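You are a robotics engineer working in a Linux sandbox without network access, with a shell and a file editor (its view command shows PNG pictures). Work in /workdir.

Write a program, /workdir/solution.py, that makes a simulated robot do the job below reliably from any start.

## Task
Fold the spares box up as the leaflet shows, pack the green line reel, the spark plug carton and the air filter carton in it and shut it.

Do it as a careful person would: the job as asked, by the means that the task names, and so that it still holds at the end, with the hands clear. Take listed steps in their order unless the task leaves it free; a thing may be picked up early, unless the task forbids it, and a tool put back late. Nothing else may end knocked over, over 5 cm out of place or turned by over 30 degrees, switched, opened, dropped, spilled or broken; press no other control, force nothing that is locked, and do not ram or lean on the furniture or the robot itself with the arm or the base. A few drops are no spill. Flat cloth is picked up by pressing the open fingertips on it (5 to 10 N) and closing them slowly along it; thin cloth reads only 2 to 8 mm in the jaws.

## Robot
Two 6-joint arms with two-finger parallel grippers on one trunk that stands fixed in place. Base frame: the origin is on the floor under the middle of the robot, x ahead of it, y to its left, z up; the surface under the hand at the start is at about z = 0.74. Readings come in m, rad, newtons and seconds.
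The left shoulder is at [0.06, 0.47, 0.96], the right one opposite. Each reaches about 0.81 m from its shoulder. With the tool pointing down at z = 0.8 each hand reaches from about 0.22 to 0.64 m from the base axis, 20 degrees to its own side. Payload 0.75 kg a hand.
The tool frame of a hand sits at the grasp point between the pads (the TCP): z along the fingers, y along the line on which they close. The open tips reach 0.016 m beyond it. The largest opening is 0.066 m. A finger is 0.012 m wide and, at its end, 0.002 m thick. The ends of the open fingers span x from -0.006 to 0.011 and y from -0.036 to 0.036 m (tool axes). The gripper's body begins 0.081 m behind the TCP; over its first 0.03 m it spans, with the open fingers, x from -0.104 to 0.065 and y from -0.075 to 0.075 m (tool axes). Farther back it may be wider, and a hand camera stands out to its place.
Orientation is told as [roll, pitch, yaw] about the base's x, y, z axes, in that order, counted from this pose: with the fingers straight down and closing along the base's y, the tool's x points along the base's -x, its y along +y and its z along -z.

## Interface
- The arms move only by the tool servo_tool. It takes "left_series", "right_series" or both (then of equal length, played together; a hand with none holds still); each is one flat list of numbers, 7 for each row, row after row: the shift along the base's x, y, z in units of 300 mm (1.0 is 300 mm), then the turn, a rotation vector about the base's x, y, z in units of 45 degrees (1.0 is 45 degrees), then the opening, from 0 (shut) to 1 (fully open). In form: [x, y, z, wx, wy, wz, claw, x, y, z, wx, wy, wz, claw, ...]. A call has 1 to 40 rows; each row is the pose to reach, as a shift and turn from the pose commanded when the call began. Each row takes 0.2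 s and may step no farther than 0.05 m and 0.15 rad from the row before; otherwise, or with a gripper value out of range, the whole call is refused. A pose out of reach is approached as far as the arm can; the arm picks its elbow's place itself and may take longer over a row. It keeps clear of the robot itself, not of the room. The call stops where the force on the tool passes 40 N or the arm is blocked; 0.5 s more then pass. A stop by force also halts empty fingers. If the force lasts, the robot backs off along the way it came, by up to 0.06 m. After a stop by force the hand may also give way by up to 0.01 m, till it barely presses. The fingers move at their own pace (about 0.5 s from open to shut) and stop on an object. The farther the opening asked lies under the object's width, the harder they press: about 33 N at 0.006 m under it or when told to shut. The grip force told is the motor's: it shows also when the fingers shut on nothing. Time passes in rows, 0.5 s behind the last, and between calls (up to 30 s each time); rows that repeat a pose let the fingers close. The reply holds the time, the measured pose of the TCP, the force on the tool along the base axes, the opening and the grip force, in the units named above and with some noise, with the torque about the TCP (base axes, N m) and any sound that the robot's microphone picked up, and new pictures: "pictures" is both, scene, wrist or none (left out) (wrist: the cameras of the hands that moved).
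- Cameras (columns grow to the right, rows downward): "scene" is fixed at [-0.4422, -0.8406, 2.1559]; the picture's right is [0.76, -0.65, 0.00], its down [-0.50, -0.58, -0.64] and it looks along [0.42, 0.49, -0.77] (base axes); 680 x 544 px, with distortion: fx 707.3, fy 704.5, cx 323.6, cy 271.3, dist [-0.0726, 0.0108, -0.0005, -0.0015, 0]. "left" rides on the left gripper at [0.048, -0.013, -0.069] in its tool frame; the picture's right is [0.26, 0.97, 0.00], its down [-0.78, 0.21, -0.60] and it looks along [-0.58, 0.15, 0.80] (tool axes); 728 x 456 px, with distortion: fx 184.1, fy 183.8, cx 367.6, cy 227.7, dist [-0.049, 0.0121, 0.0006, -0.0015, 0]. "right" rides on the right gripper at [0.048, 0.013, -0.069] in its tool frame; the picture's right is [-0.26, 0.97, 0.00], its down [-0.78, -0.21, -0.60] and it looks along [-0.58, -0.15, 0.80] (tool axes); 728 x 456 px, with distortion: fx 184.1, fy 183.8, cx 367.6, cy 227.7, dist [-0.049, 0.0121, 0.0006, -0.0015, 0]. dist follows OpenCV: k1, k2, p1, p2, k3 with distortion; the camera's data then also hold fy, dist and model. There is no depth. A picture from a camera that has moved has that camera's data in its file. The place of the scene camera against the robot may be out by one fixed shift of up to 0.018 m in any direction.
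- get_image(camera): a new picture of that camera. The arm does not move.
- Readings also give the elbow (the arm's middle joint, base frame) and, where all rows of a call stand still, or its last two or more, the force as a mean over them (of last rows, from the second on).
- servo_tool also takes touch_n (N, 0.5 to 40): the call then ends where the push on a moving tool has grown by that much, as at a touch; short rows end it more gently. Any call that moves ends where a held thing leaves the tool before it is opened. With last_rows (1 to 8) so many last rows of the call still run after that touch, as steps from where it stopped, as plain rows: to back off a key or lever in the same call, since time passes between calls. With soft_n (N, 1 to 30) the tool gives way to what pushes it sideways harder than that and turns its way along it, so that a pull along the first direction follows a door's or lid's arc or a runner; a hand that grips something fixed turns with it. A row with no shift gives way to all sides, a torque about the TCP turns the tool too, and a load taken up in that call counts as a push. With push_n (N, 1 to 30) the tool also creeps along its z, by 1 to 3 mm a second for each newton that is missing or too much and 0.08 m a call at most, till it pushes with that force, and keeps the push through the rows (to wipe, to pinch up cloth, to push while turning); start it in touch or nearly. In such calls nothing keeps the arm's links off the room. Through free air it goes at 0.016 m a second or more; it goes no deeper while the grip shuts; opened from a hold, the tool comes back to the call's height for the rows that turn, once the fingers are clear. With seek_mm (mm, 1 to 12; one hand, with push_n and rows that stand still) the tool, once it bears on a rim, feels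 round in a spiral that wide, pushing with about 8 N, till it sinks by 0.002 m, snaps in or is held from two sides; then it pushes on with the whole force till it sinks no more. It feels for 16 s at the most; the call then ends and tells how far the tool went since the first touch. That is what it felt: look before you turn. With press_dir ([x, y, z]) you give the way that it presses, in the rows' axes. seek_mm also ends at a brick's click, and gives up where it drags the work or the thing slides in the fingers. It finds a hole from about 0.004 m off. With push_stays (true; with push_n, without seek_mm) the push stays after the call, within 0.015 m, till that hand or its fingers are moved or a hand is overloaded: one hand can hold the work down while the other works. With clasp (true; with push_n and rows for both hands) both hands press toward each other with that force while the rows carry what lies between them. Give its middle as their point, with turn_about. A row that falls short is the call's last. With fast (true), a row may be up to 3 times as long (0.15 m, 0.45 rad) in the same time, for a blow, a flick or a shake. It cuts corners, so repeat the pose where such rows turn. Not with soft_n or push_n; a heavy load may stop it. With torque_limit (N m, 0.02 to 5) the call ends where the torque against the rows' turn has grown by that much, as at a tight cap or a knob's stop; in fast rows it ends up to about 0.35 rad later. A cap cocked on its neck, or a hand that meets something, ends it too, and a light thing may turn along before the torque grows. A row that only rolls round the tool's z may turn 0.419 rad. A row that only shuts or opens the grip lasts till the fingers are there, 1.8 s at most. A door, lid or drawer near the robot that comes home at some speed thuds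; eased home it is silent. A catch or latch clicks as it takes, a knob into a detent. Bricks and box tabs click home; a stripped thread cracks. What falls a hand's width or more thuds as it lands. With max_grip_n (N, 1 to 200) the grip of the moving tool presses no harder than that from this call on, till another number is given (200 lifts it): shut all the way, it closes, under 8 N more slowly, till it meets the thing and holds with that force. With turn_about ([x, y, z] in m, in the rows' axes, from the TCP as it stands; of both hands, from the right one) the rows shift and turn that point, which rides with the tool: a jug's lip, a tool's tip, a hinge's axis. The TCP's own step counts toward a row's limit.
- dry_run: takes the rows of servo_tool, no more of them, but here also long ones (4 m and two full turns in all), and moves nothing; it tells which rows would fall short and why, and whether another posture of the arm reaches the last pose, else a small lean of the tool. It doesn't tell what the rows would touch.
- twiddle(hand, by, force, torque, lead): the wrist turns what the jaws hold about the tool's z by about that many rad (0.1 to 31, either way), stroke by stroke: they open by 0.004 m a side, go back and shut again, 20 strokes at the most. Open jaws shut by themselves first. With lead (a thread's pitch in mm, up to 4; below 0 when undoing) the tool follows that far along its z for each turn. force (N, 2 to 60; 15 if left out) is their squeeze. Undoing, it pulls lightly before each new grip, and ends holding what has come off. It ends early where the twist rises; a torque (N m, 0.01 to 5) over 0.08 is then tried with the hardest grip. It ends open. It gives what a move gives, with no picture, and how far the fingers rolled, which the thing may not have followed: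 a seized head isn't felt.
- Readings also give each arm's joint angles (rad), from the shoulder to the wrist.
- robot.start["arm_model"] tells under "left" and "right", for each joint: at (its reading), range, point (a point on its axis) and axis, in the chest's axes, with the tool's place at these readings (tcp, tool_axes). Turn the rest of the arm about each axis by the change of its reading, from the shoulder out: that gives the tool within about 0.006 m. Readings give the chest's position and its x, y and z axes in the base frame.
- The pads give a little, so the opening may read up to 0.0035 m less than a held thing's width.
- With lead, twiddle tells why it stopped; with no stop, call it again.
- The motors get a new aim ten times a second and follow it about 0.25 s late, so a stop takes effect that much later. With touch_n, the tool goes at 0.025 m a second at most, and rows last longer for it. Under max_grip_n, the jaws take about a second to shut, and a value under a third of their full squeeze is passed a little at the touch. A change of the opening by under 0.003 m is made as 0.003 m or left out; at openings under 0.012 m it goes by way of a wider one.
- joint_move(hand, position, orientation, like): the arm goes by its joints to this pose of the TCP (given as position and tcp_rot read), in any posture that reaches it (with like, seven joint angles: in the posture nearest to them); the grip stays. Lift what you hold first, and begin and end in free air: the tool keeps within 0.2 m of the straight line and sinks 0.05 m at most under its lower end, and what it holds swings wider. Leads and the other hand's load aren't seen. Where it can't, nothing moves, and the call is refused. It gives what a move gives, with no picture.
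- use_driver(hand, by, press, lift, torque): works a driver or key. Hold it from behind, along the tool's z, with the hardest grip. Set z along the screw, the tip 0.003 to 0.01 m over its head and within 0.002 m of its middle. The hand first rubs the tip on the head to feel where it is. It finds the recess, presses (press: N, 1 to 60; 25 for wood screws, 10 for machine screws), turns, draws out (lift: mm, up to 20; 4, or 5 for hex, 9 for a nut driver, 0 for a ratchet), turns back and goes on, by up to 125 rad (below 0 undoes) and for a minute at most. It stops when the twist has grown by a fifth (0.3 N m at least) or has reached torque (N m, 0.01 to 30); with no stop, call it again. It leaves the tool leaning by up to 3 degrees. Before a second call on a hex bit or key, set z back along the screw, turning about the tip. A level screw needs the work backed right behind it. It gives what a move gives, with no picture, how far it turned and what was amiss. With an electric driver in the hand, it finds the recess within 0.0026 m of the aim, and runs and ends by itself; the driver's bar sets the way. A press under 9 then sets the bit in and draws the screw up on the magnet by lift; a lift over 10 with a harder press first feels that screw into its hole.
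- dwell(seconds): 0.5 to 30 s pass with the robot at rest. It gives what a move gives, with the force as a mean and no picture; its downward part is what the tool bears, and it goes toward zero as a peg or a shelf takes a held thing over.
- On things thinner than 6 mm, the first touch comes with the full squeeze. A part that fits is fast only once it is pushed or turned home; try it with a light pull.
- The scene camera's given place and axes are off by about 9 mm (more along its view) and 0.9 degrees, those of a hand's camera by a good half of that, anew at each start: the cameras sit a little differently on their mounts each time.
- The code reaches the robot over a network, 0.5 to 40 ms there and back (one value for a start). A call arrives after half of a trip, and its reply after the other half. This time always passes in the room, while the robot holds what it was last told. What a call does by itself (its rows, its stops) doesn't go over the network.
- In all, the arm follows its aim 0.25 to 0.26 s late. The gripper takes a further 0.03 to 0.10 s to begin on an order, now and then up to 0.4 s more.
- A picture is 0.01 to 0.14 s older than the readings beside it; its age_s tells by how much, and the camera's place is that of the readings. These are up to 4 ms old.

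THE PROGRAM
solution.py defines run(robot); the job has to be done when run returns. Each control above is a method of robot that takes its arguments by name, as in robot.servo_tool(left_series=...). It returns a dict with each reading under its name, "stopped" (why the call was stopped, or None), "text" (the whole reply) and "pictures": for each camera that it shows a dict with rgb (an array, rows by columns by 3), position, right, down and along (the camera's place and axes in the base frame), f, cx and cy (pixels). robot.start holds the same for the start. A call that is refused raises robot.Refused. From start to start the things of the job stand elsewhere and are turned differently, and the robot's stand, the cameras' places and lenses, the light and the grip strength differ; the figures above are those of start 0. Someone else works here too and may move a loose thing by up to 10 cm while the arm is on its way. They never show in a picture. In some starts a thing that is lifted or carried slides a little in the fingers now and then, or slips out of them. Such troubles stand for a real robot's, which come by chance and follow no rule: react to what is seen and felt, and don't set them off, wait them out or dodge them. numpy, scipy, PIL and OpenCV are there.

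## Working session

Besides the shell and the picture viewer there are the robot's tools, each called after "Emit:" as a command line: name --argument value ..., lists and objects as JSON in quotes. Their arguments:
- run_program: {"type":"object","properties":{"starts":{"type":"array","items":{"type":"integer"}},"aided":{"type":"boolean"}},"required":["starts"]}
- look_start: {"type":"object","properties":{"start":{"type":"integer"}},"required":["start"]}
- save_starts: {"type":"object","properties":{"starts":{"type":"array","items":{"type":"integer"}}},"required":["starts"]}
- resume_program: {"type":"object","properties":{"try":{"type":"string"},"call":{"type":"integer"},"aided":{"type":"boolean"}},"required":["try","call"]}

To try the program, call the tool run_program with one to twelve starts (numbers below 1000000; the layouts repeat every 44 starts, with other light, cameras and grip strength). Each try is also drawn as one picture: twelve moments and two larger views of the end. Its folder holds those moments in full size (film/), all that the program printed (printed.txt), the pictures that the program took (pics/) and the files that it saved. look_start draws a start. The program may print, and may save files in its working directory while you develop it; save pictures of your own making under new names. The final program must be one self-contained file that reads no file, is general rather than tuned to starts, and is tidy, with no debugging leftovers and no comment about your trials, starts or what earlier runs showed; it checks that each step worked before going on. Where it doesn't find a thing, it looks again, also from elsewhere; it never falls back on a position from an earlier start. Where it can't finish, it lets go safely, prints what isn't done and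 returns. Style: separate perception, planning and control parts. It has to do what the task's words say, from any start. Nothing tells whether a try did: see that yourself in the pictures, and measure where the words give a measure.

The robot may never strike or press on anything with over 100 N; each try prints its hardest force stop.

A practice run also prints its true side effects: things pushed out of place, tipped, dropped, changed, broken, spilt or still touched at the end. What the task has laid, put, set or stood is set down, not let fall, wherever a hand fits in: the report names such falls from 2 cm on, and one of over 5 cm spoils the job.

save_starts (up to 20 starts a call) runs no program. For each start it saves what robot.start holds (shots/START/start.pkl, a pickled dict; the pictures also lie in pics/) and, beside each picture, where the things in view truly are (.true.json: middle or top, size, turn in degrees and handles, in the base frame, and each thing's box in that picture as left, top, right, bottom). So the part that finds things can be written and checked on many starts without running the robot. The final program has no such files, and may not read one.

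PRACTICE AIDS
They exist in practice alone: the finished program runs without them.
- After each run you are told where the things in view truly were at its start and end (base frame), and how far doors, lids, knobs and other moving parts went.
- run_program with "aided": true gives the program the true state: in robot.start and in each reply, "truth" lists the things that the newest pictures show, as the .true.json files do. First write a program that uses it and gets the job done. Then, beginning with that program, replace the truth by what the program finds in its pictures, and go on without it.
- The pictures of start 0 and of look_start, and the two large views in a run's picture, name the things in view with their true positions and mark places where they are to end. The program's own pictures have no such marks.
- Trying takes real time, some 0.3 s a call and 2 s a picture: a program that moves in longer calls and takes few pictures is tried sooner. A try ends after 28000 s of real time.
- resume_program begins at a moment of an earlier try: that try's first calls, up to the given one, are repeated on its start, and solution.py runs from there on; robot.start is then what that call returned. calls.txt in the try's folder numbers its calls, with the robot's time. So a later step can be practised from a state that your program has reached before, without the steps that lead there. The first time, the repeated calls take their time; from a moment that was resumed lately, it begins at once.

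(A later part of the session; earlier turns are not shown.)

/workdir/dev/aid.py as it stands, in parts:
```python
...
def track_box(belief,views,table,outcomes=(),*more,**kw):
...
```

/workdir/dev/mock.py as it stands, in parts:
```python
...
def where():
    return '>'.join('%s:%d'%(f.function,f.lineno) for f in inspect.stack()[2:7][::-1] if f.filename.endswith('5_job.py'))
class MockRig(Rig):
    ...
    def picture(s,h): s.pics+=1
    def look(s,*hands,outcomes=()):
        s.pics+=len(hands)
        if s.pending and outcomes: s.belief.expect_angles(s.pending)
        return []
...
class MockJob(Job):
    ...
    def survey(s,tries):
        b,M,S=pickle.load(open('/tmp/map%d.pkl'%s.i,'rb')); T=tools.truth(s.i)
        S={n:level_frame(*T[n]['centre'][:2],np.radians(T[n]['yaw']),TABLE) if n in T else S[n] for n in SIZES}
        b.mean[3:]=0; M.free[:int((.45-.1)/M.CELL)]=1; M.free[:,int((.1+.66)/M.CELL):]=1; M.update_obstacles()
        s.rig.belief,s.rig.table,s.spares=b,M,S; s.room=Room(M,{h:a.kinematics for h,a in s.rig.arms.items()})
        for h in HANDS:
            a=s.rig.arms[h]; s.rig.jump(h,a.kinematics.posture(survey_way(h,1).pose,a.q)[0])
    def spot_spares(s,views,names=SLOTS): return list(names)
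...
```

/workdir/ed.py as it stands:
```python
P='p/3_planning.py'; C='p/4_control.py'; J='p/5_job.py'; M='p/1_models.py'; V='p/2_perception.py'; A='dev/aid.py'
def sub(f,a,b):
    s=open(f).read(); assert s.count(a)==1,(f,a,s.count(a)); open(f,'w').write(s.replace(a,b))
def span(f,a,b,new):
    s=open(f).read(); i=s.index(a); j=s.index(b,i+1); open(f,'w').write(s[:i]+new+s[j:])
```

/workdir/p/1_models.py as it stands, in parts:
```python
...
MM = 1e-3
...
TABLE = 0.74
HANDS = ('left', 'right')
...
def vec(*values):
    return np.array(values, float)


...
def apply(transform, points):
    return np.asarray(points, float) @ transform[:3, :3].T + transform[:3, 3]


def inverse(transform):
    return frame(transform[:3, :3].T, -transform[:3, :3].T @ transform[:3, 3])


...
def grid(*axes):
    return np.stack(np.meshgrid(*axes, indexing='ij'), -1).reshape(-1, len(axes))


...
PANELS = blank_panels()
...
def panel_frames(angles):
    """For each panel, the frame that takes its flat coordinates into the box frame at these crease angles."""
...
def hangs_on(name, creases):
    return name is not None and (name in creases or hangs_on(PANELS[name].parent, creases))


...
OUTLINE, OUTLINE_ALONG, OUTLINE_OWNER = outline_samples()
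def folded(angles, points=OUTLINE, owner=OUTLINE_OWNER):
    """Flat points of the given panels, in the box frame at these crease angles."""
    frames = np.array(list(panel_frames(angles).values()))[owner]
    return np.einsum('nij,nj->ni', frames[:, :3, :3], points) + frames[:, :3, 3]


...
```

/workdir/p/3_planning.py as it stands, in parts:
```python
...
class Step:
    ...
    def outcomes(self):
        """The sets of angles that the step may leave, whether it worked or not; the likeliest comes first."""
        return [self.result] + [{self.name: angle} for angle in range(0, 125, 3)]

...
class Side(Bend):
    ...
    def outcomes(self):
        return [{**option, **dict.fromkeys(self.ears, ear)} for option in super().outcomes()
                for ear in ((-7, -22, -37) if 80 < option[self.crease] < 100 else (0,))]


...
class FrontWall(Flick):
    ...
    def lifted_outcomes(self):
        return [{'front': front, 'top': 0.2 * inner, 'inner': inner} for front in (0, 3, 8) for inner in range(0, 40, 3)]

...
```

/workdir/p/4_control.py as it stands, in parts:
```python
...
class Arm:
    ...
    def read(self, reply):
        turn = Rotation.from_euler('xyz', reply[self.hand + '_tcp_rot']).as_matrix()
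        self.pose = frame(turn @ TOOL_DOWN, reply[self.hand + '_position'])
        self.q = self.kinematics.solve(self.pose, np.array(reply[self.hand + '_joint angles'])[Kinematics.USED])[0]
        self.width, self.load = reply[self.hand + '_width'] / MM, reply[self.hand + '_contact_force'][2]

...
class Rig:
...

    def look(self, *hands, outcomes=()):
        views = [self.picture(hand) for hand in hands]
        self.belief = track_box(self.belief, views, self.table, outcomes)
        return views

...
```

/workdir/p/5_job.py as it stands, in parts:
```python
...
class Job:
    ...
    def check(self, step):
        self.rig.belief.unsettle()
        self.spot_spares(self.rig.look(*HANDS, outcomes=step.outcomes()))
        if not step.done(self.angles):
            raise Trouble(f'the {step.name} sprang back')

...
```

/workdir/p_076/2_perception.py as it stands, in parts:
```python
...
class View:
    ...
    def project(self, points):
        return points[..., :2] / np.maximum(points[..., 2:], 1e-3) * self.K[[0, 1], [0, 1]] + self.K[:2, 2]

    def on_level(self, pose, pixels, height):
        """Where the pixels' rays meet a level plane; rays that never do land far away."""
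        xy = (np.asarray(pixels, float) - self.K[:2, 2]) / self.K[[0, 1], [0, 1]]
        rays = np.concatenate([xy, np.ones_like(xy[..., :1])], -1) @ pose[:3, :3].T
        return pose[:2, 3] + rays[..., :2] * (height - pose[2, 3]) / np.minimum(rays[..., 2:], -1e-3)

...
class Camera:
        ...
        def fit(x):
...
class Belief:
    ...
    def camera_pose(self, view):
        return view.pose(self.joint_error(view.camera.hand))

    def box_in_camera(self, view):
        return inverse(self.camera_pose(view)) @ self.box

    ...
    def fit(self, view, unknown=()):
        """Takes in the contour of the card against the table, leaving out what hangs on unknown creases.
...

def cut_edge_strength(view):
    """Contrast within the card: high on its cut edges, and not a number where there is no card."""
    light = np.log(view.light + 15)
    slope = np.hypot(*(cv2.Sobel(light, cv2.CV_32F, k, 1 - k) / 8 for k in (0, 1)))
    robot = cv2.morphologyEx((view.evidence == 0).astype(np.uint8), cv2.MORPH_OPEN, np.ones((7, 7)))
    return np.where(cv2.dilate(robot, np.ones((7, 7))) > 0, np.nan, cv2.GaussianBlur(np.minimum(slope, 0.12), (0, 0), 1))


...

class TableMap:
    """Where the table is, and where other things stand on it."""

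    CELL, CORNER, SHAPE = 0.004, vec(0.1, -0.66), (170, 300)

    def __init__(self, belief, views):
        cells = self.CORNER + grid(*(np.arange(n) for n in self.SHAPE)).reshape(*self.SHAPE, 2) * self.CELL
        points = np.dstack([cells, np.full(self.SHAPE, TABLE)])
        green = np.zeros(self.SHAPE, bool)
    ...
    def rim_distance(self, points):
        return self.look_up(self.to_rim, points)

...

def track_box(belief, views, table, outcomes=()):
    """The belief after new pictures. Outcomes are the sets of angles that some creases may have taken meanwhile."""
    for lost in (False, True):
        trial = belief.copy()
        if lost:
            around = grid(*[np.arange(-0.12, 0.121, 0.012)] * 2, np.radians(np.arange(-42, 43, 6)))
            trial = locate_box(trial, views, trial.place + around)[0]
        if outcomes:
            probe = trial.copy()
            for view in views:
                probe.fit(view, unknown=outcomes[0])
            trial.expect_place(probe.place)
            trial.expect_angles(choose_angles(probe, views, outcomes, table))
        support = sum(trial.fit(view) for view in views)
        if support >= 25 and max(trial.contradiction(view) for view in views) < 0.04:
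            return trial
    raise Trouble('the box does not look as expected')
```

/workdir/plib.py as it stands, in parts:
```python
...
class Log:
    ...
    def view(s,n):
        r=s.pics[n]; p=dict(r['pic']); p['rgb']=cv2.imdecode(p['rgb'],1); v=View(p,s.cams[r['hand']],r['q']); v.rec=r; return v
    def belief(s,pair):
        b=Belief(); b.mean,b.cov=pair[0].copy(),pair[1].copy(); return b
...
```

```bash
cd /workdir; cut -c1-170 runs/079_start4/dev.txt | grep -v '   peek' | sed -n '13,42p'
```

```text
 216  334.7 servo ll_front:1782>flick:1746>settle:1424 l n1 w65.9 F[-2.  3.  2.] tip[  1. 137.  17.]  
 217  335.4 servo ll_front:1782>flick:1746>settle:1424 l n1 w65.9 F[ 2. -3. -2.] tip[ -1. 139.  15.]  
 218  336.8 servo roll_front:1782>flick:1747 l n4 w66.0 F[-9. 11. 15.] tip[ -1. 138.   6.]  
 219  338.9 servo oll_front:1782>flick:1749>piece:1993 l n7 w66.0 F[ 1. 13.  1.] tip[  2. 130.   7.] r n7 w59.6 F[ 2. -9. 15.] tip[ -1. -51.   5.]  
 220  340.4 servo oll_front:1782>flick:1749>piece:1993 l n5 w66.0 F[ 2. 12. -2.] tip[  2. 130.   7.] r n5 w59.5 F[ 1. -8. 16.] tip[ -2. -52.   4.]  
 221  341.8 servo oll_front:1782>flick:1752>piece:1993 l n4 w66.1 F[-4. 18.  2.] tip[  3. 128.  13.]  inner=3 top=4 front=4
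 222  343.1 servo oll_front:1782>flick:1752>piece:1993 l n4 w66.1 F[-4. 20.  6.] tip[  5. 122.  21.]  inner=18 top=16 front=-0
 223  344.4 servo oll_front:1782>flick:1752>piece:1993 l n4 w66.0 F[-1.  8.  5.] tip[-2. 97. 32.]  inner=66 top=13
 224  345.8 servo oll_front:1782>flick:1752>piece:1993 l n4 w66.0 F[-0.  7.  3.] tip[-9. 85. 29.]  inner=82 front=5
 225  347.9 servo roll_front:1782>flick:1753 l n8 w65.9 F[-0.  0. -2.] tip[ -0. 130.  70.] r n8 w59.2 F[ 2.  6. 23.] tip[ -2. -52.   4.]  inner=40 top=3 front=1
 226  348.6 servo ll_front:1782>flick:1755>arrive:1494 l n1 w65.9 F[-0.  1. -3.] tip[ -1. 130.  71.]  
 227  348.6 look l (0.372, 0.01, 1.0, 0) err [10.4 -7.1 -1.1] front 4/1 top 7/3 inner 29/40
 228  350.8 servo roll_front:1783>arrive:1494 l n6 w0.0 F[-3.  1.  1.] tip[ 41. 165.  62.]  
 229  350.8 look l (0.372, 0.01, 1.0, 0) err [ 9.8 -7.4 -1.1] front 4/1 top 7/3 inner 29/40
 230  352.0 servo roll_front:1785>settle:1418 l n2 w0.0 F[-2.  2.  1.] tip[ 43. 160.  11.]  
 231  352.8 servo roll_front:1785>settle:1424 l n1 w0.0 F[ 3. -2. -2.] tip[ 41. 160.  11.]  
 232  353.6 servo roll_front:1785>settle:1424 l n1 w0.0 F[ 4. -2. -3.] tip[ 39. 161.  10.]  
 233  359.8 servo roll_front:1786 l n28 w28.1 F[-5.  3. 13.] tip[43. 60. 30.]  inner=113 top=18 front=90 FFE=90 NFE=90
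 234  362.9 servo roll_front:1788 l n13 w8.0 F[-4.  4. 15.] tip[43. 68. 25.]  inner=122 top=57 front=91 NS=87 FS=87
 235  363.8 servo roll_front:1789>set_fingers:1429 l n2 w8.5 F[-4.  5. 14.] tip[43. 68. 23.]  inner=120 top=59
 236  366.0 servo roll_front:1792>let_go:1464 r n8 w59.7 F[ 0. -0. -4.] tip[ -4. -49.  90.]  inner=119 top=60
 237  368.4 servo roll_front:1793>arrive:1494 r n7 w49.5 F[-1. -6.  1.] tip[-59.  67.  79.]  
 238  368.4 look r (0.372, 0.009, 1.0, 0) err [ 7.9 -4.7 -1.5] FS 84/88 FFE 86/90 NFE 86/90
 239  369.8 servo roll_front:1794>settle:1418 r n1 w0.0 F[1. 1. 2.] tip[-54.  67.  55.]  
 240  370.6 servo roll_front:1794>settle:1424 r n1 w0.0 F[ 4.  8. -1.] tip[-56.  66.  53.]  
 241  371.4 servo roll_front:1794>settle:1424 r n1 w0.0 F[ 2.  6. -2.] tip[-56.  65.  56.]  
 242  373.1 servo roll_front:1797 r n6 w0.0 F[-1. -1. 12.] tip[-55.  60.  44.]  inner=116 top=64
 243  374.2 servo roll_front:1797 r n3 w0.0 F[ 1.  3. 12.] tip[-55.  60.  44.]  inner=110 top=70
 244  375.9 servo roll_front:1797 r n3 w0.0 F[ 0.  4. 14.] tip[-55.  59.  42.] click, click inner=101 top=79
 244  375.9 heard click, click
```

```bash
cd /workdir && cat > e3.py <<'E'
from ed import *
span(V,"def cut_edge_strength","class TableMap",'''def flat_map():
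    """The flat blank at one pixel a mm, each panel drawn in its number (from 1 on)."""
    image = np.zeros((600, 600), np.uint8)
    for number, panel in enumerate(PANELS.values(), 1):
        cv2.fillPoly(image, [np.round(np.add(panel.outline, 300)).astype(np.int32)], number)
    return image


FLAT_MAP = flat_map()


def cast(rays, box_in_camera, angles, chosen, behind=(0, np.inf)):
    """For each ray the number of the first of the chosen panels that it meets, and at what depth."""
    numbers, depths = behind
    for index, place in enumerate(panel_frames(angles).values()):
        if chosen[index]:
            to_panel = inverse(box_in_camera @ place)
            along = rays @ to_panel[:3, :3].T
            depth = -to_panel[2, 3] / (along[:, 2] + 1e-9)
            u, v = np.clip((to_panel[:2, 3] + along[:, :2] * depth[:, None]) / MM + 300.5, 0, 599).astype(int).T
            met = (FLAT_MAP[v, u] == index + 1) & (depth > 0) & (depth < depths)
            numbers, depths = np.where(met, index + 1, numbers), np.where(met, depth, depths)
    return numbers, depths


def misfits(belief, view, options, table):
    """For each set of angles, the area (mm2) of the picture that it fails to explain. Each panel should show as
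    card of an even brightness, and what lies beside the panels as table."""
    moving = np.array([hangs_on(name, options[0]) for name in PANELS])
    box, options = belief.box_in_camera(view), [{**belief.angles, **option} for option in options]
    reached = apply(box, np.concatenate([folded(angles)[moving[OUTLINE_OWNER]] for angles in options]))
    first, last = np.clip(np.percentile(view.project(reached), (0, 100), 0) + [[-8], [8]], 0, vec(*view.size[::-1]) - 1)
    pixels = grid(*(np.arange(a, b, 1.5) for a, b in zip(first, last))).astype(int)
    evidence, shade = view.evidence[pixels[:, 1], pixels[:, 0]], np.log(view.light[pixels[:, 1], pixels[:, 0]] + 15)
    over_table = table.rim_distance(view.on_level(belief.camera_pose(view), pixels, TABLE)) > 0.01
    rays = np.c_[(pixels - view.K[:2, 2]) / view.K[[0, 1], [0, 1]], np.ones(len(pixels))]
    fixed, areas = cast(rays, box, belief.angles, ~moving), []
    for angles in options:
        numbers = cast(rays, box, angles, moving, fixed)[0] + np.zeros(len(rays), int)
        cost = np.where(numbers > 0, evidence < 0, (evidence > 0) * np.where(over_table, 1, 0.3))
        for number in np.unique(numbers[(numbers > 0) & (evidence > 0)]):
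            on = (numbers == number) & (evidence > 0)
            cost[on] = np.minimum(((shade[on] - np.median(shade[on])) / 0.25) ** 2, 0.8) + 0.08 * moving[number - 1]
        areas.append(cost.sum())
    return np.array(areas) * (1.5 * np.linalg.norm(reached.mean(0)) / view.K[0, 0] / MM) ** 2


def choose_angles(belief, views, options, table):
    """Of several sets of crease angles, the one that explains the pictures best; the first is given some credit."""
    areas = sum(misfits(belief, view, options, table) for view in views)
    areas[0] -= 60
    return options[np.argmin(areas)]


''')
E
python3 e3.py; cat > t31.py <<'E'
exec(open('plib.py').read())
import os
for d in sys.argv[1:] or sorted(glob.glob('runs/0[67]*/looks.pkl')):
    run=d.split('/')[1] if '/' in d else d
    try: L=Log(run)
    except Exception as e: print(run,e); continue
    for l in L.looks:
        if not l['outcomes']: continue
        O=l['outcomes']; views=[L.view(n) for n in l['ns']]; b=L.belief(l['prior']); t=time.time()
        for v in views: b.fit(v,unknown=O[0])
        a=sum(misfits(b,v,O,L.table) for v in views); k=np.argmin(a); keys=list(O[0]); tr=np.array([l['ang'][c] for c in keys])
        got=np.array([O[k].get(c,b.angles[c]) for c in keys]); err=np.array([np.abs(np.array([o.get(c,b.angles[c]) for c in keys])-tr).max() for o in O])
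        far=a[err>err.min()+22]; near=a[err<err.min()+8].min()
        print(run,l['ns'][-1],l['task'][8:22],'true',np.round(tr),'got',got,'first+%.0f'%(a[0]-a.min()),'margin %.0f'%(far.min()-near if len(far) else 0),'%.1fs'%(time.time()-t),'BAD' if err[k]>err.min()+12 else '')
E
python3 t31.py > /tmp/t31.txt; wc -l /tmp/t31.txt; grep -c BAD /tmp/t31.txt; grep 'BAD\|ear' /tmp/t31.txt | cut -c1-150
```

```text
0 /tmp/t31.txt
0Traceback (most recent call last):
  File "/workdir/t31.py", line 11, in <module>
    a=sum(misfits(b,v,O,L.table) for v in views); k=np.argmin(a); keys=list(O[0]); tr=np.array([l['ang'][c] for c in keys])
                                                                                                ~^^^^^^^
KeyError: 'ang'
```

```bash
cd /workdir && sed -i "s/        if not l\['outcomes'\]: continue/        if not l['outcomes']: continue\n        if 'ang' not in l: l['ang']=L.pics[l['ns'][-1]]['ang']/" t31.py && python3 t31.py > /tmp/t31.txt; wc -l /tmp/t31.txt; grep -c BAD /tmp/t31.txt; grep 'BAD\|ear ' /tmp/t31.txt | grep 'BAD\|ear true\|back e\|front ' | cut -c1-150
```

```text
92 /tmp/t31.txt
7
066_start8 161 the near side true [91.] got [117] first+3185 margin -732 0.5s BAD
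067_start8 150 the near side true [85.] got [63] first+402 margin -599 0.5s BAD
068_start8 200 the near front true [87.] got [90] first+101 margin 1381 0.4s 
071_start8 389 the near wing true [101.] got [117] first+590 margin 4358 0.4s BAD
074_start8 569  the box true [52. 54.] got [54 36] first+90171 margin 26991 1.2s BAD
076_start14 233 the near front true [87.] got [87] first+43 margin 883 0.4s 
076_start14 397 the far back e true [93.] got [123] first+322 margin -130 0.4s BAD
076_start2 227 the near front true [86.] got [90] first+79 margin 627 0.4s 
076_start4 204 the near front true [87.] got [90] first+76 margin 1076 0.4s 
076_start4 242 the front true [ 68. 153.   8.] got [80 40 72] first+2489 margin -2489 0.5s BAD
076_start4 250 the front true [ 68. 153.   8.] got [80 20 69] first+3528 margin -3528 0.5s BAD
```

```bash
cd /workdir && cut -c1-130 /tmp/t31.txt | grep -v '^06[5-7]' | sed 's/_start/s/; s/ the / /' | awk '{$NF=($NF=="BAD"?$NF:""); print}'
```

```text
068s8 132 near side true [38.] got [36] first+930 margin 930 
068s8 143 near side true [ 84. -10. -10.] got [81 -7 -7] first+863 margin 7512 
068s8 180 far front true [86.] got [90] first+7 margin 1400 
068s8 200 near front true [87.] got [90] first+101 margin 1381 
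068s8 216 front true [ 1. 5. 34.] got [ 0. 6. 30.] first+921 margin 921 
068s8 245 front true [51. 4. 26.] got [50 8 25] first+45955 margin 15359 
069s8 216 front true [ 1. 2. 34.] got [ 3. 5.4 27. ] first+1040 margin 1040 
070s8 217 front true [ 1. 5. 33.] got [ 0. 6. 30.] first+850 margin 850 
070s8 279 front true [89. 88. 91.] got [90 90 90] first+0 margin 4361 
071s8 298 far back e true [92.] got [96] first+307 margin 834 
071s8 318 near back true [94.] got [99] first+47 margin 743 
071s8 350 far wing true [24.] got [22] first+223 margin 223 
071s8 361 far wing true [101.] got [96] first+344 margin 4088 
071s8 378 near wing true [10.] got [12] first+64 margin 257 
071s8 389 near wing true [101.] got [117] first+590 margin 4358 0.4s BAD
071s8 404 flap true [41.] got [40] first+784 margin 784 
071s8 413 flap true [63.] got [60] first+211 margin 3238 
072s8 446 lid true [26. 33.] got [24 36] first+1888 margin 4030 
073s8 455 lid true [44. 35.] got [40 42] first+15530 margin 5455 
074s8 526 box true [44. 34.] got [45 36] first+84564 margin 50127 
074s8 569 box true [52. 54.] got [54 36] first+90171 margin 26991 1.2s BAD
075s8 526 box true [44. 34.] got [45 36] first+83553 margin 50246 
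075s8 580 box true [88. 95.] got [90 90] first+0 margin 19823 
076s14 122 far side true [26.] got [26] first+957 margin 944 
076s14 133 far side true [82. -1. -1.] got [78 0 0] first+1785 margin 6694 
076s14 166 near side true [44.] got [44] first+1539 margin 1539 
076s14 177 near side true [84. -8. -8.] got [81 -7 -7] first+662 margin 6141 
076s14 213 far front true [86.] got [84] first+124 margin 1464 
076s14 233 near front true [87.] got [87] first+43 margin 883 
076s14 250 front true [ 1. 2. 33.] got [ 8. 3.6 18. ] first+897 margin 519 
076s14 267 front true [48. 6. 64.] got [40 20 69] first+15989 margin 1998 
076s14 315 front true [ 90. 78. 100.] got [90 90 90] first+0 margin 972 
076s14 354 far back e true [0.] got [0] first+3012 margin 801 
076s14 377 far back e true [-2.] got [0] first+2406 margin 1005 
076s14 397 far back e true [93.] got [123] first+322 margin -130 0.4s BAD
076s14 417 near back true [95.] got [105] first+250 margin 541 
076s14 425 near back true [95.] got [102] first+296 margin 383 
076s14 473 far wing true [24.] got [24] first+156 margin 156 
076s14 484 far wing true [101.] got [99] first+578 margin 4928 
076s14 501 near wing true [38.] got [38] first+244 margin 244 
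076s14 512 near wing true [101.] got [114] first+518 margin 4111 
076s14 529 flap true [35.] got [34] first+330 margin 330 
076s14 539 flap true [62.] got [57] first+237 margin 4849 
076s14 580 back true [46. 28.] got [40 36] first+9710 margin 4586 
076s2 132 far side true [14.] got [18] first+447 margin 1611 
076s2 143 far side true [81. -0. -0.] got [78 0 0] first+2374 margin 7439 
076s2 175 near side true [33.] got [32] first+623 margin 623 
076s2 186 near side true [84. -9. -9.] got [81 -7 -7] first+771 margin 6490 
076s2 207 far front true [85.] got [86] first+0 margin 1471 
076s2 227 near front true [86.] got [90] first+79 margin 627 
076s2 244 front true [ 0. 3. 34.] got [ 8. 4.2 21. ] first+1140 margin 929 
076s2 270 front true [89. 80. 99.] got [90 90 90] first+0 margin 1920 
076s2 306 far back e true [93.] got [96] first+42 margin 453 
076s2 327 near back true [94.] got [96] first+133 margin 822 
076s2 335 near back true [94.] got [99] first+63 margin 830 
076s2 356 near back true [94.] got [96] first+112 margin 704 
076s2 379 near back true [94.] got [99] first+126 margin 696 
076s20 92 far side true [0. 0. 0.] got [3 0 0] first+9108 margin 7586 
076s20 111 far side true [0. 0. 0.] got [3 0 0] first+8839 margin 7458 
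076s20 131 far side true [0. 0. 0.] got [3 0 0] first+7384 margin 6390 
076s4 109 far side true [25.] got [28] first+1139 margin 1136 
076s4 119 far side true [83. -5. -5.] got [78 0 0] first+1066 margin 6250 
076s4 153 near side true [43.] got [40] first+1405 margin 1405 
076s4 163 near side true [ 84. -11. -11.] got [81 -7 -7] first+856 margin 5936 
076s4 184 far front true [86.] got [86] first+0 margin 1514 
076s4 204 near front true [87.] got [90] first+76 margin 1076 
076s4 220 front true [ 6. 9. 11.] got [ 8. 2.4 12. ] first+842 margin 0 
076s4 242 front true [ 68. 153. 8.] got [80 40 72] first+2489 margin -2489 0.5s BAD
076s4 250 front true [ 68. 153. 8.] got [80 20 69] first+3528 margin -3528 0.5s BAD
076s4 275 front true [54. 89. 0.] got [60 20 69] first+1270 margin 0 
076s4 315 front true [54. 89. 4.] got [50 40 72] first+3868 margin 0 
077s4 222 front true [ 5. 6. 16.] got [ 8. 3. 15.] first+822 margin 0 
077s4 272 front true [89. 93. 86.] got [90 90 90] first+0 margin 4269 
079s4 227 front true [ 1. 3. 40.] got [ 8. 5.4 27. ] first+1824 margin 1471 
079s4 258 front true [89. 86. 94.] got [90 90 90] first+0 margin 3267 
```

```bash
cd /workdir && cat > e4.py <<'E'
from ed import *
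span(V,"def choose_angles","class TableMap",'''def choose_angles(belief, views, options, table, credit):
    """Of several sets of crease angles, the one that explains the pictures best; the first has some credit (mm2)."""
    areas = sum(misfits(belief, view, options, table) for view in views)
    areas[0] -= credit
    return options[np.argmin(areas)]


''')
sub(V,"def track_box(belief, views, table, outcomes=()):","def track_box(belief, views, table, outcomes=(), credit=0):")
sub(V,"choose_angles(probe, views, outcomes, table))","choose_angles(probe, views, outcomes, table, credit))")
sub(C,"def look(self, *hands, outcomes=()):","def look(self, *hands, outcomes=(), credit=0):")
sub(C,"track_box(self.belief, views, self.table, outcomes)","track_box(self.belief, views, self.table, outcomes, credit)")
sub(J,"self.spot_spares(self.rig.look(*HANDS, outcomes=step.outcomes()))","self.spot_spares(self.rig.look(*HANDS, outcomes=step.outcomes(), credit=350))")
sub(P,"for front in (0, 3, 8) for inner in range(0, 40, 3)]","for front in (0, 3) for inner in range(0, 50, 3)]")
sub(P,"'top': 0.2 * inner,","'top': 0.1 * inner,")
sub('dev/mock.py',"def look(s,*hands,outcomes=()):","def look(s,*hands,outcomes=(),credit=0):")
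E
python3 e4.py; cat > t32.py <<'E'
exec(open('plib.py').read())
ims=[]
for i in map(int,sys.argv[1:]):
    b,M,S=pickle.load(open('/tmp/map%d.pkl'%i,'rb'))
    im=np.zeros((*M.SHAPE,3),np.uint8); im[M.top>0]=(90,140,90); im[(M.to_obstacle<0)&(M.top>0)]=(0,0,200)
    c=np.round((apply(b.box,folded(b.angles))[:,:2]-M.CORNER)/M.CELL).astype(int); im[c[:,0],c[:,1]]=(150,200,240)
    for n,T in S.items():
        c=np.round((T[:2,3]-M.CORNER)/M.CELL).astype(int); cv2.circle(im,(int(c[1]),int(c[0])),5,(255,255,0),1)
    for x in np.arange(.2,.8,.1): im[int((x-.1)/M.CELL),::4]=255
    for y in np.arange(-.6,.5,.2): im[::4,int((y+.66)/M.CELL)]=255
    im=cv2.resize(im[::-1,::-1],None,fx=1.6,fy=1.6,interpolation=cv2.INTER_NEAREST); cv2.putText(im,str(i),(4,18),0,.6,(0,255,255),2); ims.append(im)
cv2.imwrite('v/a.png',tools.grid(ims,3))
E
python3 t32.py 14 15 17 23 35 31 26 33 4
```

```text
Traceback (most recent call last):
  File "/workdir/t32.py", line 9, in <module>
    for x in np.arange(.2,.8,.1): im[int((x-.1)/M.CELL),::4]=255
                                  ~~^^^^^^^^^^^^^^^^^^^^^^^^
IndexError: index 175 is out of bounds for axis 0 with size 170
```

View /workdir/v/a.png

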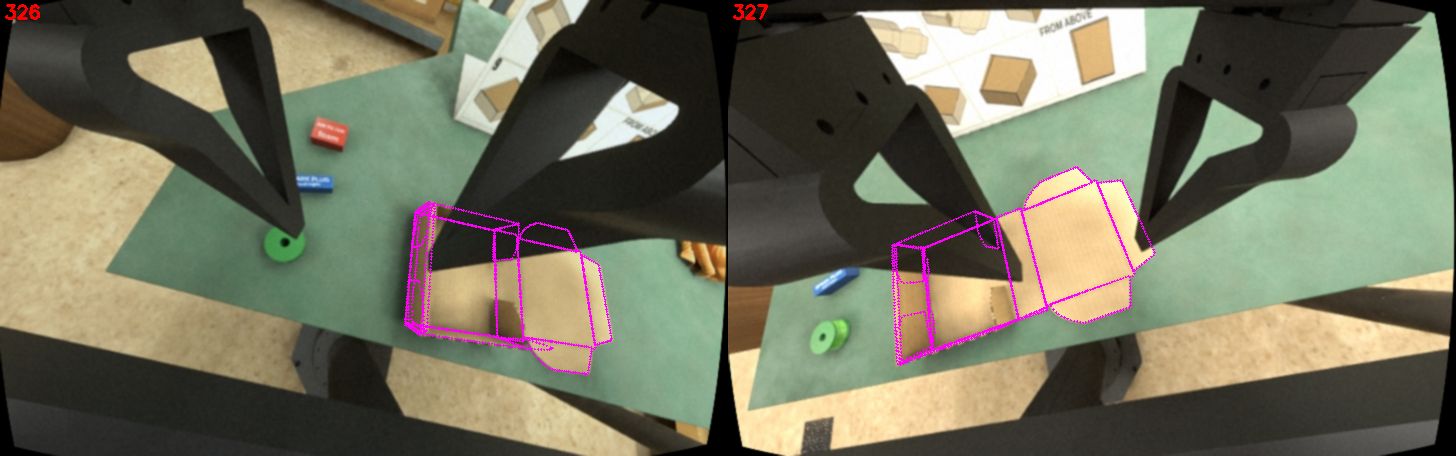

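```bash
cd /workdir && wc -l p/*.py && cat build.sh && ls dev
```

```text
  283 p/1_models.py
  478 p/2_perception.py
  518 p/3_planning.py
  245 p/4_control.py
  365 p/5_job.py
 1889 total
#!/bin/bash
# ./build.sh final | ./build.sh [NAME=value ...]
cd /workdir; cat p/[1-9]*.py > solution.py
if [ "$1" != final ]; then cat dev/aid.py >> solution.py; echo "RESUME=None; FIRST=None; CHEAT=False; HALT=False; STOP=None; PEEK=None; PEEKCAM=None" >> solution.py; for a in "$@"; do if [ -f "$a" ]; then cat "$a"; else echo "$a"; fi >> solution.py; done; fi
python3 -m py_compile solution.py
aid.py
force_ok.py
mock.py
split.py
x1.py
```

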